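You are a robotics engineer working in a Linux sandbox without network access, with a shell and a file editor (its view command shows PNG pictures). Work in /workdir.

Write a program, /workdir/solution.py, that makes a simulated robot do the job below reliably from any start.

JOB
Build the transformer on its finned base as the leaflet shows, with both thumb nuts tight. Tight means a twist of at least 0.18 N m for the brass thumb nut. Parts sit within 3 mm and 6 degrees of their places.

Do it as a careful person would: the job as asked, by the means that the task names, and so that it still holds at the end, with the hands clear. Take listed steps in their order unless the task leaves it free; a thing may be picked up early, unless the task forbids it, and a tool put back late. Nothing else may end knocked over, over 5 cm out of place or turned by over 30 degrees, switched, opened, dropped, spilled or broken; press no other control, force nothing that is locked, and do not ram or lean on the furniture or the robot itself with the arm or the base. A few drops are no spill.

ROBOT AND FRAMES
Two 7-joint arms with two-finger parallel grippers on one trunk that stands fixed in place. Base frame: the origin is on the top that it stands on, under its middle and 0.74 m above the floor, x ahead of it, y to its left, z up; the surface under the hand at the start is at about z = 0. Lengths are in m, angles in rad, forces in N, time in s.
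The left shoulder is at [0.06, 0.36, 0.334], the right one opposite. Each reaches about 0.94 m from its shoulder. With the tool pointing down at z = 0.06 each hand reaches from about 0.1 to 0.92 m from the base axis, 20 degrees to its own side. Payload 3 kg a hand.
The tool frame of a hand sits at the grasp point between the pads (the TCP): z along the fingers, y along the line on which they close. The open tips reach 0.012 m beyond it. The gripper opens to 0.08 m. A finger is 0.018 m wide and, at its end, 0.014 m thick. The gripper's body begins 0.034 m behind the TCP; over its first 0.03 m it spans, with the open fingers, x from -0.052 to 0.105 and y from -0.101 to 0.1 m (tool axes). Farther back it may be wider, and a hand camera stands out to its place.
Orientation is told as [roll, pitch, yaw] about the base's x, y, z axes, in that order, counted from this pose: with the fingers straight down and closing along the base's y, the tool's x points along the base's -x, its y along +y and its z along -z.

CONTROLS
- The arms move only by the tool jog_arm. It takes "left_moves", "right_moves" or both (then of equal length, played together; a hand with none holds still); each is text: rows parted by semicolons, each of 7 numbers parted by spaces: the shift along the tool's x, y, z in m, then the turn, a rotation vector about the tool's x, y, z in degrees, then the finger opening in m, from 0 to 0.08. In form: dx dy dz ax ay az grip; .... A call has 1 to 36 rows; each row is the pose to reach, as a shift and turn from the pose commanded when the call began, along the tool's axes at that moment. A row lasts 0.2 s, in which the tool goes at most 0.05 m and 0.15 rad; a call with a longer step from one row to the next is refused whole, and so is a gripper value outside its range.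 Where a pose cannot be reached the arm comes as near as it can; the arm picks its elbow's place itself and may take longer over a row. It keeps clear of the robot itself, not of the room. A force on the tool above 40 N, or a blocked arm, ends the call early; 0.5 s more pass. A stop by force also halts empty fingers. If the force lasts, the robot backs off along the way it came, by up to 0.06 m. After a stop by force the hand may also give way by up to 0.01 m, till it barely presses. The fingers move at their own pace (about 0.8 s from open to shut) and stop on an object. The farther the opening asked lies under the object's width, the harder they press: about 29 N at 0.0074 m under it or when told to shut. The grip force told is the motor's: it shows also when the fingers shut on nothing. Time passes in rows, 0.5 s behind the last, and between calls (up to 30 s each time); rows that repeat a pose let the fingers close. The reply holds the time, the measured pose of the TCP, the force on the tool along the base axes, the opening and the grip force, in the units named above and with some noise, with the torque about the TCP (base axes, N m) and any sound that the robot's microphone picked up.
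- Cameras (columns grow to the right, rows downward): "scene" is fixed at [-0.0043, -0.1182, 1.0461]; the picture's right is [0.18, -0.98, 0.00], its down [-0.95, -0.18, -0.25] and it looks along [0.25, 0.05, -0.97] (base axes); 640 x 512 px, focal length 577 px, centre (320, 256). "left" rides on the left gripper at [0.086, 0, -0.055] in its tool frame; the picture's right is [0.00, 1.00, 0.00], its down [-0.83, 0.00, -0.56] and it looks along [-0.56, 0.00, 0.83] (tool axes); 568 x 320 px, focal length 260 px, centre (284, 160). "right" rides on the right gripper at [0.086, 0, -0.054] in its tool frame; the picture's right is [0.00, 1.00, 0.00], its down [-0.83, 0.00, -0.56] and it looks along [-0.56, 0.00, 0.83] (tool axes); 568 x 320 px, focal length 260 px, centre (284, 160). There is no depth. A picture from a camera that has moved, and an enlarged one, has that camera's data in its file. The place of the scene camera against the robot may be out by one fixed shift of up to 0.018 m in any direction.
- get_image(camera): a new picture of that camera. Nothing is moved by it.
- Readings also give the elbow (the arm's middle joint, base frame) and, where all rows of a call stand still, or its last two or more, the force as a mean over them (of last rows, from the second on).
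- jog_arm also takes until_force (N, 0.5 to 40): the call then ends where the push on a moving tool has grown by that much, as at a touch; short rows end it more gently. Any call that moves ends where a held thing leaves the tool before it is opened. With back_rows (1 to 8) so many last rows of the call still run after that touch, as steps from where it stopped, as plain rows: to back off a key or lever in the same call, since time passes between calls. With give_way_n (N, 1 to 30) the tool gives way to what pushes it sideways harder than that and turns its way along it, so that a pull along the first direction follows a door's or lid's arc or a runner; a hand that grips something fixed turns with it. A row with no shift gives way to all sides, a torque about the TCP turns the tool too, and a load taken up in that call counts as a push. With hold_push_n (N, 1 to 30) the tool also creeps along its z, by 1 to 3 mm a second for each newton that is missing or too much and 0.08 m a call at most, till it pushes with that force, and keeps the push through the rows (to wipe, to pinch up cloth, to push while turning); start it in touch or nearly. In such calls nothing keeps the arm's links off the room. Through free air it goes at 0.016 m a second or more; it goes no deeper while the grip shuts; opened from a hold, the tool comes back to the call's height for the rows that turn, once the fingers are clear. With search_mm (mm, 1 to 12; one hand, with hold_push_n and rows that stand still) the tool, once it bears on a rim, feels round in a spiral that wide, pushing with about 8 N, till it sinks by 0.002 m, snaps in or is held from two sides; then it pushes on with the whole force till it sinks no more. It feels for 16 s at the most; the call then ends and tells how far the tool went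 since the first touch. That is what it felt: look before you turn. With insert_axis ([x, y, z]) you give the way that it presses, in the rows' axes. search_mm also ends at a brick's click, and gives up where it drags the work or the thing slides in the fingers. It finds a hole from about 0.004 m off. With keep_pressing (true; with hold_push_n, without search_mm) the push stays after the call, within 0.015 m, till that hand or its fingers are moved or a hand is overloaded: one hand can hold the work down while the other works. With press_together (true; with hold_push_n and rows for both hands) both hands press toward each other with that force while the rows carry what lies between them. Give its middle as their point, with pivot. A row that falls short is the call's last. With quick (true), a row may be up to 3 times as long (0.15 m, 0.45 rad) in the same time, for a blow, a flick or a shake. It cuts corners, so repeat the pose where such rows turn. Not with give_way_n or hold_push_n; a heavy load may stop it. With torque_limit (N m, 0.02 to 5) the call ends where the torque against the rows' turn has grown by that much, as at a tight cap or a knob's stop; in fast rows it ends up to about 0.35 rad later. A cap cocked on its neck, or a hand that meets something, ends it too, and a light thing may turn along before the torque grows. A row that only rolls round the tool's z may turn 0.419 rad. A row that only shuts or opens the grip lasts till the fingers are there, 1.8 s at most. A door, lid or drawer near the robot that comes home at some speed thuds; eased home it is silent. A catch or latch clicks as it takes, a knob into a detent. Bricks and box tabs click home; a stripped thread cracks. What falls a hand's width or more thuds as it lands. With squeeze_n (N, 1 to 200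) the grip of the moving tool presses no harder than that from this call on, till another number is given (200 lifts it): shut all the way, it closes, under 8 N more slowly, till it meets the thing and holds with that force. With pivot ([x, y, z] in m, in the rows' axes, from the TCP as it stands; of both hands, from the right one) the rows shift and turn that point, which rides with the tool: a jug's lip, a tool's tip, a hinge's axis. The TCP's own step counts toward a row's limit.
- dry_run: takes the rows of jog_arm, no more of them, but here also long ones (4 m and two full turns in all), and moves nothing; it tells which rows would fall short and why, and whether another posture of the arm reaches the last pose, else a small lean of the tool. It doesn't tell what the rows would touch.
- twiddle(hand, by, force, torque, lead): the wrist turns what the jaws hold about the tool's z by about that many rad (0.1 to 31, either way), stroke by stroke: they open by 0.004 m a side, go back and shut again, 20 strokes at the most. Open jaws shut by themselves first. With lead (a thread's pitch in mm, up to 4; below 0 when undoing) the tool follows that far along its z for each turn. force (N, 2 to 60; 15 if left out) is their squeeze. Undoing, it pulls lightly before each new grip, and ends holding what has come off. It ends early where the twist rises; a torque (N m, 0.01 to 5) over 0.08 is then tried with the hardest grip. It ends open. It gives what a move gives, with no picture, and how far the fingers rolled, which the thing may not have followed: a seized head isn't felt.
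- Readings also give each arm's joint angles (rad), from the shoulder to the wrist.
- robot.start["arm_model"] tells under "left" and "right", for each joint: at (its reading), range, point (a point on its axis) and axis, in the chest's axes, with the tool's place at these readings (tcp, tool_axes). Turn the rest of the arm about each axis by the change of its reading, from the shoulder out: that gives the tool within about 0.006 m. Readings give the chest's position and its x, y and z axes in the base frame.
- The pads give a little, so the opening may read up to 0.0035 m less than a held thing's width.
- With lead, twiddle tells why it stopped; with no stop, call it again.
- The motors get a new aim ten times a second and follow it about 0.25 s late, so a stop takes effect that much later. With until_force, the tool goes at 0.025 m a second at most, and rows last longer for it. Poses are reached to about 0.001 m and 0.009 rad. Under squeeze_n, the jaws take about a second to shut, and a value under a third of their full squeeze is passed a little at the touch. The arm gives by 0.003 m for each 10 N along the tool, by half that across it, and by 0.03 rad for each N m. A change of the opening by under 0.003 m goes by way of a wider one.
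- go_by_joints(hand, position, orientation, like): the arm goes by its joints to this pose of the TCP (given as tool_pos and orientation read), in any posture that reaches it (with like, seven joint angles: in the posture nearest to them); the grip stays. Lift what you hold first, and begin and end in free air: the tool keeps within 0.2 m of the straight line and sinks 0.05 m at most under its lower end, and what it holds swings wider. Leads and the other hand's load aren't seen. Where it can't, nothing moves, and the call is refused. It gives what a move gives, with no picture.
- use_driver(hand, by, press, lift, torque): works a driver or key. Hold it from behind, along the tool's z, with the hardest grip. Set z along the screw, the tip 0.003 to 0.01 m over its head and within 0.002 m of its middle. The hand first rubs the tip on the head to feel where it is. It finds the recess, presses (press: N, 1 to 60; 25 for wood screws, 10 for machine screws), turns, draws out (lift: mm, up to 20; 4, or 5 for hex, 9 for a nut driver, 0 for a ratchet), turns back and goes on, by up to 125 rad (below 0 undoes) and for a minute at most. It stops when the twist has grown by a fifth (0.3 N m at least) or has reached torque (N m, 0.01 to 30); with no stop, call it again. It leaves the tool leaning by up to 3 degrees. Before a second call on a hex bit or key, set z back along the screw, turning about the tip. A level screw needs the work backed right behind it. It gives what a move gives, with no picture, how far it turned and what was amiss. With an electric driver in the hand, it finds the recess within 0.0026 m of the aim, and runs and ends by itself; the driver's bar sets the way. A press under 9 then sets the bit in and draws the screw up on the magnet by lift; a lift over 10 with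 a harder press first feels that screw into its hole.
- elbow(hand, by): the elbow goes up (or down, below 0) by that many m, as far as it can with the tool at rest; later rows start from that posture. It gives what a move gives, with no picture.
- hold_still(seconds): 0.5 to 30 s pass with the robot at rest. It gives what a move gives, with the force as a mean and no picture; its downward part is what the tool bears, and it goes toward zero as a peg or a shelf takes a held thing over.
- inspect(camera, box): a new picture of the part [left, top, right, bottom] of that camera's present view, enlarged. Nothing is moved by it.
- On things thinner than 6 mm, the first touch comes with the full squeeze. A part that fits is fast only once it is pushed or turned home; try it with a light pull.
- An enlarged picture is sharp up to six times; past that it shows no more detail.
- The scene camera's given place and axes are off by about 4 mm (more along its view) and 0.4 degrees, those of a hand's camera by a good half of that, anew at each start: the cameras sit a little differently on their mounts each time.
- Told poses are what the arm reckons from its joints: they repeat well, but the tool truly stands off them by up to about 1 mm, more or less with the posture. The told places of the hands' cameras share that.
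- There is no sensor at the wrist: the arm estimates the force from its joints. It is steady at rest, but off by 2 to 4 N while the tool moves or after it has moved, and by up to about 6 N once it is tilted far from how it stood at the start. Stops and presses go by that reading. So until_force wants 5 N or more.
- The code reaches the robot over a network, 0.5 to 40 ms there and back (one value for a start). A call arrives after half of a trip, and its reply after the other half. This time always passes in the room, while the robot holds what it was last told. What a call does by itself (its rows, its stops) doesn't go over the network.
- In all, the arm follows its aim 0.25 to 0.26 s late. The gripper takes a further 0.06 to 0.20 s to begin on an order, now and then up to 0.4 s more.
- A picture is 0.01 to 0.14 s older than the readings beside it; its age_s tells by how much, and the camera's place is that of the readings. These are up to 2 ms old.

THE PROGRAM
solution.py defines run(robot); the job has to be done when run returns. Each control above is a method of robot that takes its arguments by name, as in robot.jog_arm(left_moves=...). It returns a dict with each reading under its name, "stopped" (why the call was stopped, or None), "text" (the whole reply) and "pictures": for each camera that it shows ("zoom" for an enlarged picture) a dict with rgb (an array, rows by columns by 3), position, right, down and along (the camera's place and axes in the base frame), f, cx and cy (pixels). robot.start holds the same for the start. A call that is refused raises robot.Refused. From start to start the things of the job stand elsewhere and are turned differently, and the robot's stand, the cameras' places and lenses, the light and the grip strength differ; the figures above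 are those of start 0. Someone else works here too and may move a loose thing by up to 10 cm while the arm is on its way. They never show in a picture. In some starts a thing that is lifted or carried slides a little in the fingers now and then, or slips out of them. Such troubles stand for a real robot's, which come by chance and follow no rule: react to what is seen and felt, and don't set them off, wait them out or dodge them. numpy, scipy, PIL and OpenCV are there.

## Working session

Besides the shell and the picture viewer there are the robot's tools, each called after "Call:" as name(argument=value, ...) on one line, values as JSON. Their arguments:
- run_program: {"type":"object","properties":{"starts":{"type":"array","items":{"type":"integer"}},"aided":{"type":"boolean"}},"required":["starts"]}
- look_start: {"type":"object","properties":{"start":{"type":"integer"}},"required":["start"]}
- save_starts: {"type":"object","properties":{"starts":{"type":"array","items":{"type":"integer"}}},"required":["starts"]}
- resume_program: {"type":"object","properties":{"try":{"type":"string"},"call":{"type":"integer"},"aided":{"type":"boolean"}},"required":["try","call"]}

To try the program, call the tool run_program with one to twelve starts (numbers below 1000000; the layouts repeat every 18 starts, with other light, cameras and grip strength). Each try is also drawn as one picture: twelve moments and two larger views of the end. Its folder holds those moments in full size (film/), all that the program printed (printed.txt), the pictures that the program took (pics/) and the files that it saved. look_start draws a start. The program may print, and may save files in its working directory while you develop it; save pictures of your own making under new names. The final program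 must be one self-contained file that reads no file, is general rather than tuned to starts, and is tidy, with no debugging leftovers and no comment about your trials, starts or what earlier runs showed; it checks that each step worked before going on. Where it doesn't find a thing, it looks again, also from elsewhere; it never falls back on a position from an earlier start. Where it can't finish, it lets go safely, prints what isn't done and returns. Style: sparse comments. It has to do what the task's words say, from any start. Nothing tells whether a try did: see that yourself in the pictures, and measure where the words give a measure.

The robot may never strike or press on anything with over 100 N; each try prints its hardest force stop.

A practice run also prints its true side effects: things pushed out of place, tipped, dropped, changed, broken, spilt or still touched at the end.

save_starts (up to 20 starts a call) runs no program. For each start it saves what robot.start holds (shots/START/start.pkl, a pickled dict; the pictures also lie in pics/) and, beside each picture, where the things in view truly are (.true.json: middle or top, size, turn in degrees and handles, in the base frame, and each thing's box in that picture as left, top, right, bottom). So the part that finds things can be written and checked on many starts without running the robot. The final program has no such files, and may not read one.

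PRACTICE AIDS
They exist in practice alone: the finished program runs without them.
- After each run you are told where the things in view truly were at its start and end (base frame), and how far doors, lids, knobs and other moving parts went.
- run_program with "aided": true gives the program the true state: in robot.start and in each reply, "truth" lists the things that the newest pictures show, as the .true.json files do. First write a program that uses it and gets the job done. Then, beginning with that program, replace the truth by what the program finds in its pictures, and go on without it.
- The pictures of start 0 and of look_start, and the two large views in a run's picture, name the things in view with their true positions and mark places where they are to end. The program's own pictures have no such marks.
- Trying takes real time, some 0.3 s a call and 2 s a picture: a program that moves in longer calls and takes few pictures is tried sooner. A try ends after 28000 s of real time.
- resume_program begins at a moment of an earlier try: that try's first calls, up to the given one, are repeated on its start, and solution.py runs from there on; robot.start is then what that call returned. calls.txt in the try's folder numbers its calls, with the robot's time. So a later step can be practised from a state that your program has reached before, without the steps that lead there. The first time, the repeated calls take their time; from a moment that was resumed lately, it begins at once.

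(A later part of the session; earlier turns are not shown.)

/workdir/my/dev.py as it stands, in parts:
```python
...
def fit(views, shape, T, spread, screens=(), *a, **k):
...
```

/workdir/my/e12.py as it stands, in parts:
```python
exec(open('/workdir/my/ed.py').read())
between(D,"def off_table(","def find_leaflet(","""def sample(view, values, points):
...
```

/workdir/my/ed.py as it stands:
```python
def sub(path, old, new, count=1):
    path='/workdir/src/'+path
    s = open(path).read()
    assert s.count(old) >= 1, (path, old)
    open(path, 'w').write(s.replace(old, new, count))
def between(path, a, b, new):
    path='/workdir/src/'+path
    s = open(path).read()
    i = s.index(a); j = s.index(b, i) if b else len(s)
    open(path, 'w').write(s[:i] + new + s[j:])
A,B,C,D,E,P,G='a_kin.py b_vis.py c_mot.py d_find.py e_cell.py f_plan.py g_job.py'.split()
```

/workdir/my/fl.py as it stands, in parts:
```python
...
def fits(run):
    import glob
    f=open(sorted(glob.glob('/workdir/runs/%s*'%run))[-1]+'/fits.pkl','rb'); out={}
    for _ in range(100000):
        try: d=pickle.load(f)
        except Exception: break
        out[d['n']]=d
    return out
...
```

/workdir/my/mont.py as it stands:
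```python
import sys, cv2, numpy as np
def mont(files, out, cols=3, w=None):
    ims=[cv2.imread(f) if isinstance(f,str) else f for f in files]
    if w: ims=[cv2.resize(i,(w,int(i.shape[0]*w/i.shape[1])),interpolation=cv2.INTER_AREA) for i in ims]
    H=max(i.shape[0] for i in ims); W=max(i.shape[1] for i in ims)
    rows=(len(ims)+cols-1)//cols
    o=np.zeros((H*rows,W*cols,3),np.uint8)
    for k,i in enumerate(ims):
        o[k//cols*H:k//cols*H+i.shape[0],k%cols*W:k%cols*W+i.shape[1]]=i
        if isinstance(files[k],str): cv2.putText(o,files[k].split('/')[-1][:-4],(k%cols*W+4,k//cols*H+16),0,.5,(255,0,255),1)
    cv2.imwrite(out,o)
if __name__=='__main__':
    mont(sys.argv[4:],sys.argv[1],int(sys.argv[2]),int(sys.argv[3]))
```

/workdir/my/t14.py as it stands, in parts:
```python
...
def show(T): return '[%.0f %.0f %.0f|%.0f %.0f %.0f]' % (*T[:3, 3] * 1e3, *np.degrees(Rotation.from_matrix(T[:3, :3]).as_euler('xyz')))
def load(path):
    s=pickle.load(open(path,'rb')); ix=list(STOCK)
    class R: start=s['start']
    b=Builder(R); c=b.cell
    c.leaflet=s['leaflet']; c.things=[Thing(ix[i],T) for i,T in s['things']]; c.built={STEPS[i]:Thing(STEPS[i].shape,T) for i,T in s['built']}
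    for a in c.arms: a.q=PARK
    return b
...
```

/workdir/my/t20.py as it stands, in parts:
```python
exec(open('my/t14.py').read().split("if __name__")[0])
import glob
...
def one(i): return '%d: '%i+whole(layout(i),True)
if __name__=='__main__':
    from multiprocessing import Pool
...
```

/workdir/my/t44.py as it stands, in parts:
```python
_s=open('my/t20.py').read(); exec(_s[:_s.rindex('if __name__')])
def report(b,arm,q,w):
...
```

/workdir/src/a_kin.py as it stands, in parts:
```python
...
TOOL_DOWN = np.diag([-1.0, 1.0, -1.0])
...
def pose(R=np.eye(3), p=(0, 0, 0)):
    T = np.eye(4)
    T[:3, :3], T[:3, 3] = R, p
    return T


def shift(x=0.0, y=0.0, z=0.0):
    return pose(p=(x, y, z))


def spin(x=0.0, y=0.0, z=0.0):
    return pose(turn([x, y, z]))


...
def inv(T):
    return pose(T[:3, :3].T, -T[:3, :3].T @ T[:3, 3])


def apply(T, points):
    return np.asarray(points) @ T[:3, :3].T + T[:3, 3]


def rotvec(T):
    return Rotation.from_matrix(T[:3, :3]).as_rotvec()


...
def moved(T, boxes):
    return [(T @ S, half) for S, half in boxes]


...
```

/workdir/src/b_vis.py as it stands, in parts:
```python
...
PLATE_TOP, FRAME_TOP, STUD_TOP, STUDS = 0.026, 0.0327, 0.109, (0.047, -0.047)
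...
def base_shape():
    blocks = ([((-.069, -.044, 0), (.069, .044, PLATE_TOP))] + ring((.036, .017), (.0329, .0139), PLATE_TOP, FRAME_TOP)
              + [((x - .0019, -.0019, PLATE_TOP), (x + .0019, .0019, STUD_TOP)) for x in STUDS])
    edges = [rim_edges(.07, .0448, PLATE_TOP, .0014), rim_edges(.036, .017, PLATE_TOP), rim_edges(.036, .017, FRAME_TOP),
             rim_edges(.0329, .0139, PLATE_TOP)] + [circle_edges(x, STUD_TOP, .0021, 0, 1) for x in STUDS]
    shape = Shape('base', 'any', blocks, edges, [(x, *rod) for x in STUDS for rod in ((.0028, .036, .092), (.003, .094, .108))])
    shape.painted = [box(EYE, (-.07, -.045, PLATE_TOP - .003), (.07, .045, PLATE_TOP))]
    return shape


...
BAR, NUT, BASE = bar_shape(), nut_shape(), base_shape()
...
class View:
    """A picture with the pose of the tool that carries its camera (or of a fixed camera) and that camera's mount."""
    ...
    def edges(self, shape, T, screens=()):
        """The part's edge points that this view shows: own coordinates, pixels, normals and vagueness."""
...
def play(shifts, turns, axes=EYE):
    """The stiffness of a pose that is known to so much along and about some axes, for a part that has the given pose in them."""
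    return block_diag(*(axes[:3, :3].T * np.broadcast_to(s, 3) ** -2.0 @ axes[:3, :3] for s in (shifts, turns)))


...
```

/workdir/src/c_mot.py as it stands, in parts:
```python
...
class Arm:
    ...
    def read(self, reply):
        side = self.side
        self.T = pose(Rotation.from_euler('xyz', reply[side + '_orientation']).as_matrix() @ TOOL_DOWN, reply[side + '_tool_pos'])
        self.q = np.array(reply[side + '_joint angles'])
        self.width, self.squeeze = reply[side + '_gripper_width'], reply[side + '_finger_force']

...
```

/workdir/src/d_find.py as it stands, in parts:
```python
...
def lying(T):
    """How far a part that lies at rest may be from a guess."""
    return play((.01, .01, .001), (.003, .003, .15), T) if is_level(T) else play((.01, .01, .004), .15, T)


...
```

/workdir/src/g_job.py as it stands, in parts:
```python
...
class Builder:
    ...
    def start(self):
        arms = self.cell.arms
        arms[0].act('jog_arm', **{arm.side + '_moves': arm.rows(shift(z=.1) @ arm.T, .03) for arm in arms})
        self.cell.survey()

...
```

```bash
cd /workdir; cat > my/t46.py <<'E'
_s=open('my/t20.py').read(); exec(_s[:_s.rindex('if __name__')])
import cv2
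def views_of(d):
    out=[]
    for png,f,c,holder,cam,scr in d['views']:
        v=View(dict(rgb=cv2.imdecode(png,1),f=f,cx=c[0]+.5,cy=c[1]+.5),holder,inv(holder)@cam,scr); out.append(v)
    return out
def records(run):
    f=open('runs/%s/fits.pkl'%run,'rb')
    while True:
        try: yield pickle.load(f)
        except EOFError: return
if __name__=='__main__':
    last=None
    for d in records('048_start169'):
        if d['shape']=='base' and d['who']=='refit' and 143<=d['n']<=245:
            v=views_of(d)[0]
            if last is not None and np.allclose(last,v.holder): continue
            last=v.holder
            T=d['T']
            for reach in (.005,.003,.002):
                T,sh,_=fit([v],BASE,T,play(.01,.05),d['screens'],reach,d['a'][1])
            print(d['n'],'was %.2f'%d['r'][1],'free %.2f'%sh,show(T),'tool',show(v.holder@pose(TOOL_DOWN)))
E
OMP_NUM_THREADS=1 python3 my/t46.py; head -30 my/t20.py
```

```text
143 was 0.92 free 0.92 [192 67 0|-0 -0 19] tool [238 85 153|-0 -0 80]
145 was 0.92 free 0.93 [192 67 1|-0 -0 20] tool [236 84 135|0 -0 80]
147 was 0.93 free 0.96 [192 68 0|-0 -0 19] tool [236 84 122|-0 -0 80]
149 was 0.61 free 0.71 [192 71 3|2 -2 19] tool [236 83 123|-0 -0 -97]
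159 was 0.58 free 0.75 [197 73 6|-1 -3 21] tool [236 87 123|0 -0 -97]
169 was 0.96 free 0.95 [194 69 0|-0 -0 20] tool [236 88 152|-0 0 81]
172 was 0.93 free 0.96 [194 69 -0|-0 -0 20] tool [236 88 152|-0 0 81]
175 was 0.69 free 0.78 [197 73 5|-1 -3 20] tool [238 86 122|-0 -0 -96]
180 was 0.81 free 0.74 [196 74 3|0 -2 20] tool [238 88 122|-0 0 -96]
183 was 0.64 free 0.75 [200 77 6|-1 -3 22] tool [240 91 120|-0 -0 -96]
193 was 0.81 free 0.74 [201 76 7|-1 -3 21] tool [241 90 119|0 -0 -95]
196 was 0.62 free 0.74 [202 78 6|-1 -3 22] tool [242 92 119|0 0 -96]
201 was 0.61 free 0.65 [199 77 -3|-1 1 22] tool [243 96 119|0 -0 -96]
211 was 0.93 free 0.94 [202 77 0|-0 -0 21] tool [244 96 152|0 0 81]
214 was 0.91 free 0.94 [202 77 0|-0 -0 21] tool [244 96 152|0 0 82]
217 was 0.63 free 0.71 [202 79 0|2 -0 20] tool [246 94 118|0 -0 -89]
227 was 0.58 free 0.72 [207 83 7|-2 -3 22] tool [246 96 117|-0 -0 -95]
231 was 0.66 free 0.60 [202 80 -5|-1 1 22] tool [247 100 117|0 0 -95]
241 was 0.92 free 0.94 [205 82 0|-0 -0 20] tool [246 101 152|-0 0 82]
244 was 0.92 free 0.95 [205 82 0|-0 -0 20] tool [246 101 152|-0 0 82]
exec(open('my/t14.py').read().split("if __name__")[0])
import glob
t5=open('my/t5.py').read(); exec(t5[t5.index('def setup'):t5.index('def chain')])
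def layout(n):
    if n in (1,2,5,17):
        b=load({1:'runs/036_start19',2:'runs/032_start2',5:'runs/036_start23',17:'runs/036_start35'}[n]+'/state0.pkl')
    else: b=setup(n)
    b.cell.wall={0:.675,3:.625,6:.675,7:.625,10:.675}.get(n,.725)
    for a in b.cell.arms: a.calibrated=True; a.T=a.kin.tool(a.q)
    return b
def goto(arm,poses):
    q=arm.posture(poses)
    if q is None: raise Trouble('beyond')
    o=arm.other; pq=o.parking(poses[-1])
    if np.abs(o.q-pq).max()>.15: o.route(pq); o.q=pq
    n=len(arm.route(q)); arm.q=q; return n
def chain_(b,step,routes=False):
    s=''
    for _ in range(5):
        g=b.planner.plan(step); p=b.planner
        if g is None: raise Trouble('no way')
        s+=g.arm.side[0]+'%.1f'%g.merit+('' if p.least_ease>.3 else '!%.2f'%p.least_ease)
        if routes: s+='/%d'%goto(g.arm,g.path())
        if g.slide is not None:
            s+='(%s %s by %s)'%("drag",show(g.thing.T@g.G@pose(TOOL_DOWN)),g.slide[:2].round(2)); g.thing.T=shift(*g.slide)@g.thing.T; continue
        pl=g.place
        if pl is None:
            seat,e=p.best_seat(g.arm,step,inv(step.grasp)); s+='' if e>.5 else '~%.2f'%e
            if routes:
                b.cell.things.remove(g.thing); g.arm.load=g.thing; g.arm.in_hand=inv(g.G)
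```

```bash
cd /workdir; cat > my/t47.py <<'E'
_s=open('my/t46.py').read(); exec(_s[:_s.rindex('if __name__')])
def over(v,T,scr,name,k=3):
    im=cv2.resize(v.rgb[:,:,::-1],None,fx=k,fy=k,interpolation=cv2.INTER_CUBIC)
    p,uv,n,vg=v.edges(BASE,T,scr)
    for a,b in (uv+.5)*k-.5: cv2.circle(im,(int(a*16),int(b*16)),24,(255,0,255),-1,cv2.LINE_AA,4)
    cv2.imwrite(name,im[:280*k,90*k:440*k])
for d in records('048_start169'):
    if d['n'] in (149,175):
        v=views_of(d)[0]; T=d['T']; over(v,T,d['screens']+moved(T,d['a'][1]),'my/g%d.png'%d['n'])
E
OMP_NUM_THREADS=1 python3 my/t47.py; python3 my/mont.py my/a.png 2 1000 my/g149.png my/g175.png
```

```text
(no output)
```

View /workdir/my/a.png

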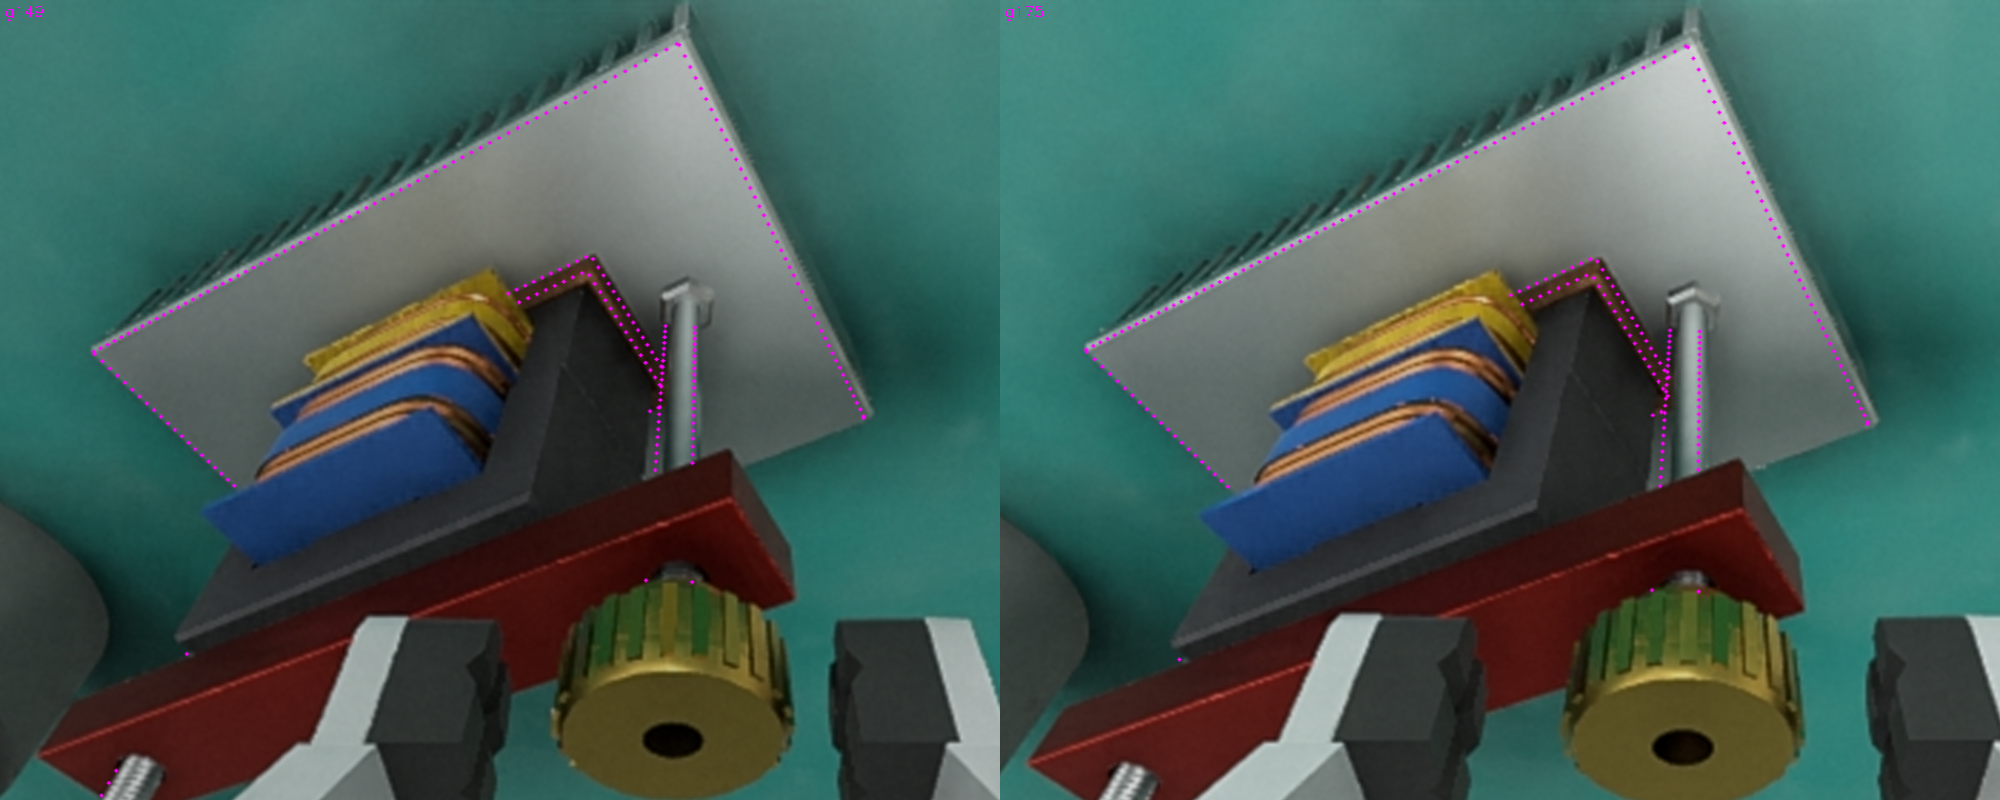

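```bash
cd /workdir; cp solution.py my/solution_dev048.py; cat > solution.py <<'E'
import numpy as np, cv2
def run(robot):
    a=robot.get_image(camera='right'); r=robot.hold_still(seconds=1.0); b=robot.get_image(camera='right')
    A,B=[cv2.cvtColor(x['pictures']['right']['rgb'],cv2.COLOR_RGB2GRAY).astype(np.float32) for x in (a,b)]
    print('shift',cv2.phaseCorrelate(A[:200,130:380],B[:200,130:380]), 'diff',np.abs(A-B).mean())
    for x in (a,b): print({k:np.round(v,4).tolist() for k,v in x['pictures']['right'].items() if k!='rgb'})
    print(robot.start['right_tool_pos'],robot.start['right_orientation'],r['right_tool_pos'],r['right_orientation'])
    for t in b.get('truth',[]):
        if 'base' in t['name'] or 'nut' in t['name']: print(t)
E
```

```text
(no output)
```

Call:
resume_program(try="048_start169", call=360, aided=true)

```text
start 169: the program ran to its end; ended at 530 s after 3 calls; force stops 0; side effects: none; picture: runs/049_start169/film.png
truly, at the start (base frame, m): transformer base middle [0.192, 0.068, 0.055], turned -160.0 degrees; ferrite core middle [0.227, -0.058, 0.016], turned 4.0 degrees; wound coil middle [0.222, 0.236, 0.009], turned 144.0 degrees; wound coil middle [0.006, 0.099, 0.014], turned -123.0 degrees; ferrite core middle [0.141, -0.087, 0.016], turned -106.0 degrees; clamp bar middle [0.051, -0.164, 0.005], turned 103.0 degrees; brass thumb nut middle [0.425, -0.212, 0.008], turned -67.0 degrees; brass thumb nut middle [0.297, -0.455, 0.008], turned -110.0 degrees; leaflet middle [0.46, 0.043, 0.133], turned -97.0 degrees
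truly, at the end (base frame, m): transformer base middle [0.192, 0.068, 0.055], turned -160.0 degrees; ferrite core middle [0.192, 0.068, 0.042], turned 20.0 degrees; wound coil middle [0.192, 0.069, 0.045], turned -160.0 degrees; wound coil middle [0.192, 0.069, 0.067], turned 20.0 degrees; ferrite core middle [0.192, 0.069, 0.075], turned -160.0 degrees; clamp bar middle [0.193, 0.069, 0.096], turned 20.0 degrees; brass thumb nut middle [0.237, 0.084, 0.115], turned -140.0 degrees; brass thumb nut middle [0.297, -0.455, 0.008], turned -110.0 degrees; leaflet middle [0.46, 0.043, 0.133], turned -97.0 degrees
shift ((-0.17583248399743923, 0.20136973993631102), 0.9074179278564453) diff 9.564563
{'position': [0.2468, 0.1683, 0.1781], 'right': [0.9927, -0.1209, -0.0059], 'down': [-0.0963, -0.818, 0.5672], 'along': [-0.0734, -0.5625, -0.8236], 'f': 259.8, 'cx': 284.0, 'cy': 160.0, 'age_s': 0.088}
{'position': [0.2471, 0.1683, 0.1785], 'right': [0.9922, -0.1245, -0.0052], 'down': [-0.0997, -0.8177, 0.567], 'along': [-0.0749, -0.562, -0.8237], 'f': 259.8, 'cx': 284.0, 'cy': 160.0, 'age_s': 0.093}
[0.2356, 0.0832, 0.1226] [-0.007, -0.005, -1.691] [0.2357, 0.0833, 0.1228] [-0.005, -0.005, -1.695]
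{'name': 'transformer base', 'centre': [0.192, 0.068, 0.055], 'size': [0.14, 0.09, 0.109], 'yaw': -160.0, 'tilt': 0, 'foot_top_z': [0.0, 0.109]}
{'name': 'brass thumb nut', 'centre': [0.237, 0.084, 0.115], 'size': [0.026, 0.026, 0.016], 'yaw': -140.0, 'tilt': 0, 'foot_top_z': [0.107, 0.123]}
{'name': 'brass thumb nut', 'centre': [0.297, -0.455, 0.008], 'size': [0.026, 0.026, 0.016], 'yaw': -110.0, 'tilt': 0, 'foot_top_z': [0.0, 0.016]}
```

```bash
cd /workdir; cp my/solution_dev048.py solution.py; cat > my/t48.py <<'E'
_s=open('my/t47.py').read(); exec(_s[:_s.rindex('for d in records')])
import itertools
for d in records('048_start169'):
    if d['n'] in (149,):
        v=views_of(d)[0]; T0=d['T']; res=[]
        for dx,dy,a in itertools.product((-.0015,0,.0015,.003),(-.0015,0,.0015),(-.01,0,.01)):
            G=shift(dx,dy)@T0@spin(z=a)
            T,sh,_=fit([v],BASE,G,lying(G),d['screens'],.0015,d['a'][1]); res.append((sh,T))
        res.sort(key=lambda r:-r[0])
        for sh,T in res[:12]: print('%.2f'%sh,np.round(T[:3,3]*1e3,1),'%.1f'%np.degrees(rotvec(T)[2]),np.round(apply(T,(.047,0,.1))*1e3,1))
        T=res[0][1]; over(v,T,d['screens']+moved(T,d['a'][1]),'my/g1.png')
        T=d['r'][0]; over(v,T,d['screens']+moved(T,d['a'][1]),'my/g2.png'); print('prior',np.round(T0[:3,3]*1e3,1),'got',np.round(T[:3,3]*1e3,1))
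E
OMP_NUM_THREADS=1 python3 my/t48.py; python3 my/mont.py my/a.png 2 1000 my/g1.png my/g2.png
```

```text
0.83 [192.6  68.4   1.3] 19.7 [237.1  84.3 101.2]
0.83 [192.6  68.4   1.3] 19.6 [237.1  84.2 101.2]
0.83 [192.6  68.4   1.3] 19.6 [237.1  84.3 101.3]
0.83 [192.6  68.4   1.3] 19.6 [237.1  84.2 101.2]
0.83 [192.6  68.4   1.3] 19.7 [237.1  84.3 101.2]
0.83 [192.6  68.4   1.3] 19.7 [237.1  84.3 101.3]
0.82 [192.6  68.4   1.3] 19.7 [237.1  84.3 101.2]
0.71 [192.   70.3   1.1] 20.3 [236.1  86.7 101.1]
0.71 [192.   70.3   1.1] 20.3 [236.1  86.7 101.1]
0.70 [192.   70.3   1.2] 20.3 [236.1  86.7 101.1]
0.61 [191.5  67.4   0.1] 19.9 [235.5  83.3 100.2]
0.61 [191.1  68.    0.5] 18.7 [235.4  83.1 100.6]
prior [191.4  67.7   0. ] got [191.5  67.4   0.1]
```

View /workdir/my/a.png

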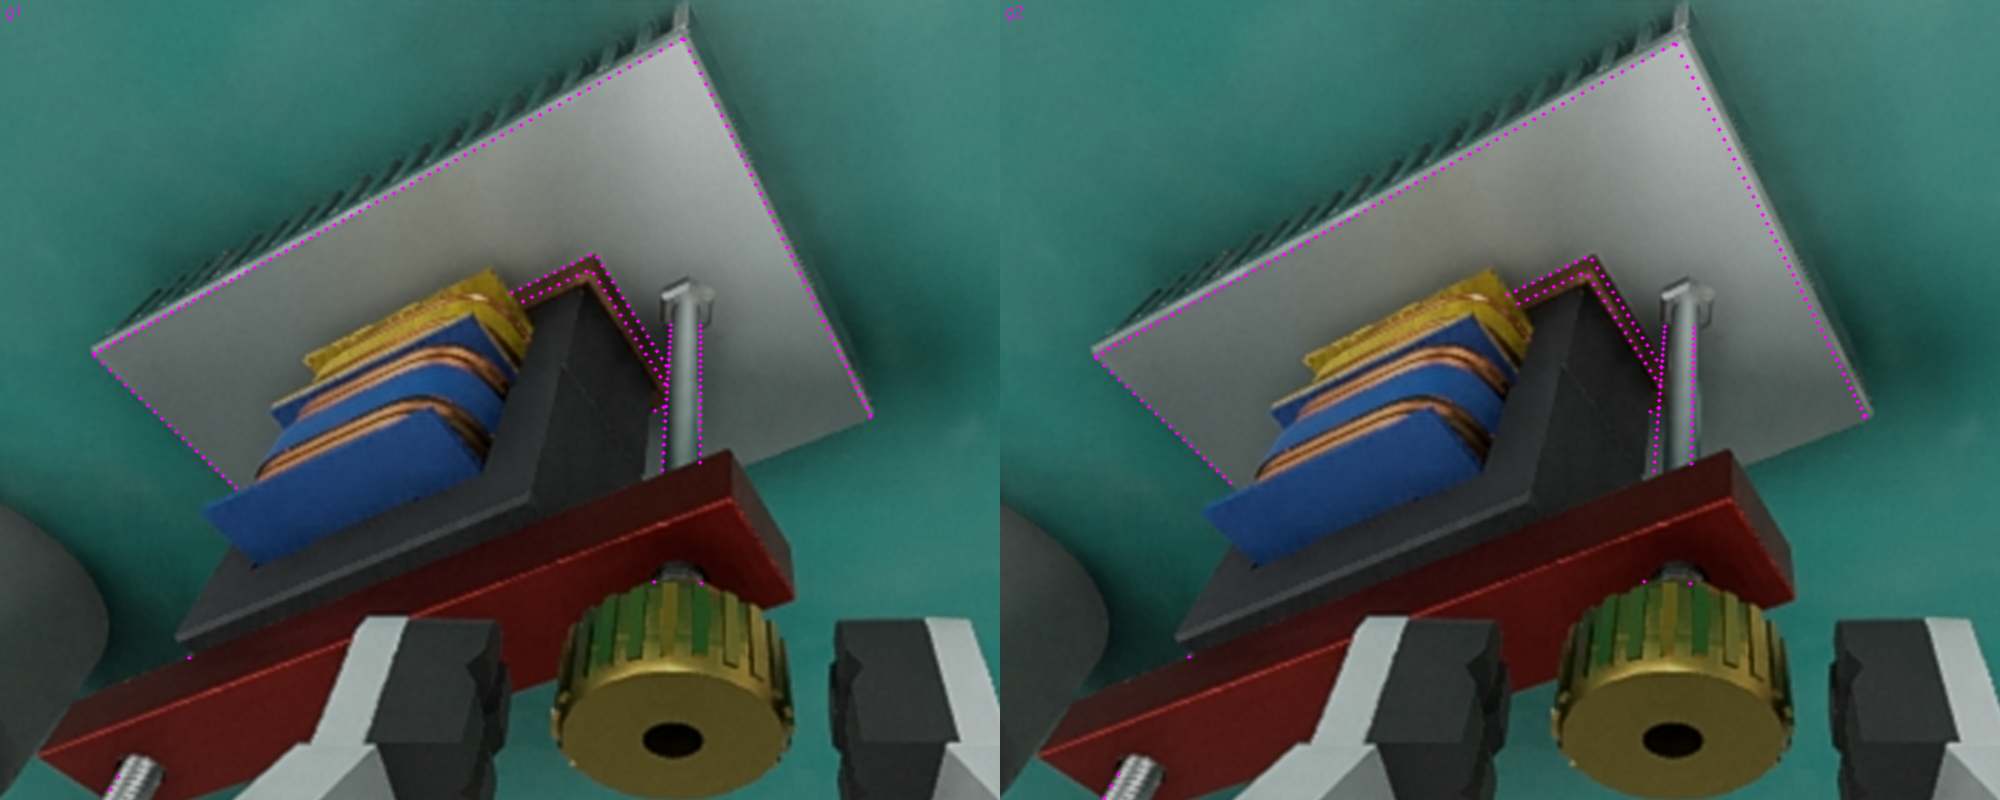

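```bash
cd /workdir; rm -rf src_old7; cp -r src src_old7; python3 - <<'E'
exec(open('my/ed.py').read())
sub(B,"((-.069, -.044, 0), (.069, .044, PLATE_TOP))","((-.0686, -.0434, 0), (.0686, .0434, PLATE_TOP))")
E
cat my/t14.py | head -20; cat > my/t49.py <<'E'
_s=open('my/t47.py').read(); exec(_s[:_s.rindex('for d in records')])
import itertools,sys
for run in sys.argv[1:]:
  last=None; out=[]
  for d in records(run):
    if d['shape']=='base' and d['who']=='refit':
        v=views_of(d)[0]; T0=d['T']
        if last is not None and np.allclose(last,v.holder,atol=1e-5): continue
        last=v.holder
        T1,s1,_=fit([v],BASE,T0,lying(T0),d['screens'],*d['a'])
        res=[(s1,T1)]
        if s1<.9:
          for dx,dy in ((.0015,0),(-.0015,0),(0,.0015),(0,-.0015)):
            G=T0@shift(dx,dy)
            T,sh,_=fit([v],BASE,G,lying(G),d['screens'],*d['a']); res.append((sh,T))
        sb,Tb=max(res,key=lambda r:r[0])
        e=max(np.linalg.norm((apply(Tb,p)-apply(T1,p))[:2]) for p in ((.047,0,.1),(-.047,0,.1)))*1e3
        out.append((d['r'][1],s1,sb,e))
        if e>.5 or s1<.75: print(run,d['n'],'old %.2f new %.2f best %.2f moved %.1f'%out[-1],np.round(Tb[:3,3]*1e3,1),np.round([r[0] for r in res],2))
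  print(run,len(out),np.round(np.mean(out,0),3),flush=True)
E
(OMP_NUM_THREADS=1 timeout 550 python3 my/t49.py 048_start169 048_start151 048_start112 > my/o1.txt &  OMP_NUM_THREADS=1 timeout 550 python3 my/t49.py 048_start136 047_start118 048_start123 048_start127 > my/o2.txt; wait); cat my/o1.txt my/o2.txt
```

```text
import pickle,sys,json,time,os
exec(''.join(open('src/'+f).read() for f in sorted(os.listdir('src'))))
np.set_printoptions(precision=3,suppress=True,linewidth=220)
def show(T): return '[%.0f %.0f %.0f|%.0f %.0f %.0f]' % (*T[:3, 3] * 1e3, *np.degrees(Rotation.from_matrix(T[:3, :3]).as_euler('xyz')))
def load(path):
    s=pickle.load(open(path,'rb')); ix=list(STOCK)
    class R: start=s['start']
    b=Builder(R); c=b.cell
    c.leaflet=s['leaflet']; c.things=[Thing(ix[i],T) for i,T in s['things']]; c.built={STEPS[i]:Thing(STEPS[i].shape,T) for i,T in s['built']}
    for a in c.arms: a.q=PARK
    return b
if __name__=='__main__':
    b=load('runs/032_start7/state2.pkl'); c=b.cell
    for t in c.things: print(t.shape.name,show(t.T))
    g,pl=b.planner.plan(STEPS[2]); arm=g.arm
    poses=[back(g.thing.T@g.G,d) for d in (g.run_up,g.run_up/2,0)]
    q,e=arm.postures(poses,c.obstacles()); print(q,e)
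    q=arm.posture(poses); print(q, arm.gaps(q[None],c.obstacles(),arm.carried(),arm.other.bulk()))
    cen,r=arm.kin.balls(q,arm.carried()); print('post',(box_distance(cen[0],POST)-r).round(3)); 
    o=arm.other.bulk(); print('other',(np.linalg.norm(cen[0][:,None]-o[0],axis=2)-r[:,None]-o[1]).min(1).round(3))
048_start169 159 old 0.58 new 0.58 best 0.63 moved 2.4 [193.8  69.7   0.4] [0.58 0.63 0.56 0.58 0.63]
048_start169 175 old 0.69 new 0.70 best 0.80 moved 1.8 [195.2  70.6   1.6] [0.7  0.8  0.54 0.7  0.7 ]
048_start169 180 old 0.81 new 0.63 best 0.83 moved 2.3 [196.7  72.4   1.7] [0.63 0.83 0.55 0.55 0.63]
048_start169 183 old 0.64 new 0.60 best 0.60 moved 0.1 [196.7  74.3   0.1] [0.6  0.6  0.59 0.57 0.59]
048_start169 193 old 0.81 new 0.67 best 0.81 moved 2.0 [198.8  74.    1.5] [0.67 0.81 0.54 0.53 0.7 ]
048_start169 196 old 0.62 new 0.65 best 0.89 moved 2.3 [200.2  76.2   1.5] [0.65 0.89 0.52 0.65 0.64]
048_start169 201 old 0.61 new 0.58 best 0.58 moved 0.0 [200.1  78.5  -1.5] [0.58 0.57 0.56 0.57 0.56]
048_start169 217 old 0.63 new 0.73 best 0.80 moved 1.7 [203.6  77.9   1.3] [0.73 0.8  0.68 0.69 0.66]
048_start169 227 old 0.58 new 0.60 best 0.87 moved 2.5 [204.6  79.8   1.5] [0.6  0.87 0.49 0.6  0.6 ]
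048_start169 231 old 0.66 new 0.65 best 0.68 moved 2.6 [204.4  81.8  -0.1] [0.65 0.68 0.54 0.58 0.67]
048_start169 247 old 0.64 new 0.67 best 0.81 moved 1.9 [205.8  83.2   0.8] [0.67 0.81 0.68 0.67 0.67]
048_start169 318 old 0.26 new 0.28 best 0.28 moved 0.0 [207.4  83.1   0.2] [0.28 0.25 0.28 0.25 0.24]
048_start169 327 old 0.44 new 0.44 best 0.59 moved 3.4 [171.   62.8   0.4] [0.44 0.59 0.42 0.58 0.49]
048_start169 348 old 0.29 new 0.29 best 0.38 moved 3.3 [174.7  60.9  -0.3] [0.29 0.38 0.3  0.31 0.33]
048_start169 366 old 0.46 new 0.50 best 0.83 moved 4.7 [182.7  59.7   0.9] [0.5  0.83 0.43 0.49 0.32]
048_start169 384 old 0.21 new 0.21 best 0.22 moved 1.9 [182.9  61.2   0.1] [0.21 0.17 0.2  0.22 0.22]
048_start169 405 old 0.61 new 0.68 best 0.90 moved 2.9 [202.2  59.2   1.9] [0.68 0.9  0.62 0.67 0.67]
048_start169 439 old 0.84 new 0.84 best 0.90 moved 0.5 [202.3  58.2   0.7] [0.84 0.9  0.83 0.84 0.9 ]
048_start169 462 old 0.68 new 0.72 best 0.73 moved 0.0 [202.9  59.5   1.3] [0.72 0.72 0.7  0.72 0.73]
048_start169 98 [0.849 0.849 0.872 0.373]
048_start151 150 old 0.73 new 0.73 best 0.73 moved 0.0 [194.1  68.1  -0.6] [0.73 0.72 0.73 0.72 0.73]
048_start151 198 old 0.88 new 0.74 best 0.74 moved 0.0 [194.8  68.   -1.1] [0.74 0.74 0.74 0.74 0.74]
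048_start151 207 old 0.85 new 0.73 best 0.75 moved 0.0 [194.8  67.6  -1. ] [0.73 0.75 0.75 0.74 0.74]
048_start151 257 old 0.79 new 0.80 best 0.82 moved 0.6 [193.4  65.7  -0.1] [0.8  0.74 0.58 0.8  0.82]
048_start151 260 old 0.76 new 0.79 best 0.80 moved 0.8 [193.4  65.8  -0.1] [0.79 0.8  0.58 0.8  0.8 ]
048_start151 91 [0.888 0.877 0.88  0.019]
048_start112 205 old 0.76 new 0.76 best 0.88 moved 0.7 [ 244.3 -138.3    0.5] [0.76 0.88 0.74 0.76 0.76]
048_start112 76 [0.93  0.931 0.933 0.01 ]
048_start136 263 old 0.74 new 0.74 best 0.82 moved 1.2 [269.5 -28.8   1.2] [0.74 0.74 0.82 0.82 0.74]
048_start136 64 [0.914 0.911 0.913 0.021]
047_start118 66 [0.914 0.919 0.92  0.004]
048_start123 79 [0.912 0.914 0.914 0.   ]
048_start127 89 [0.905 0.902 0.904 0.004]
```

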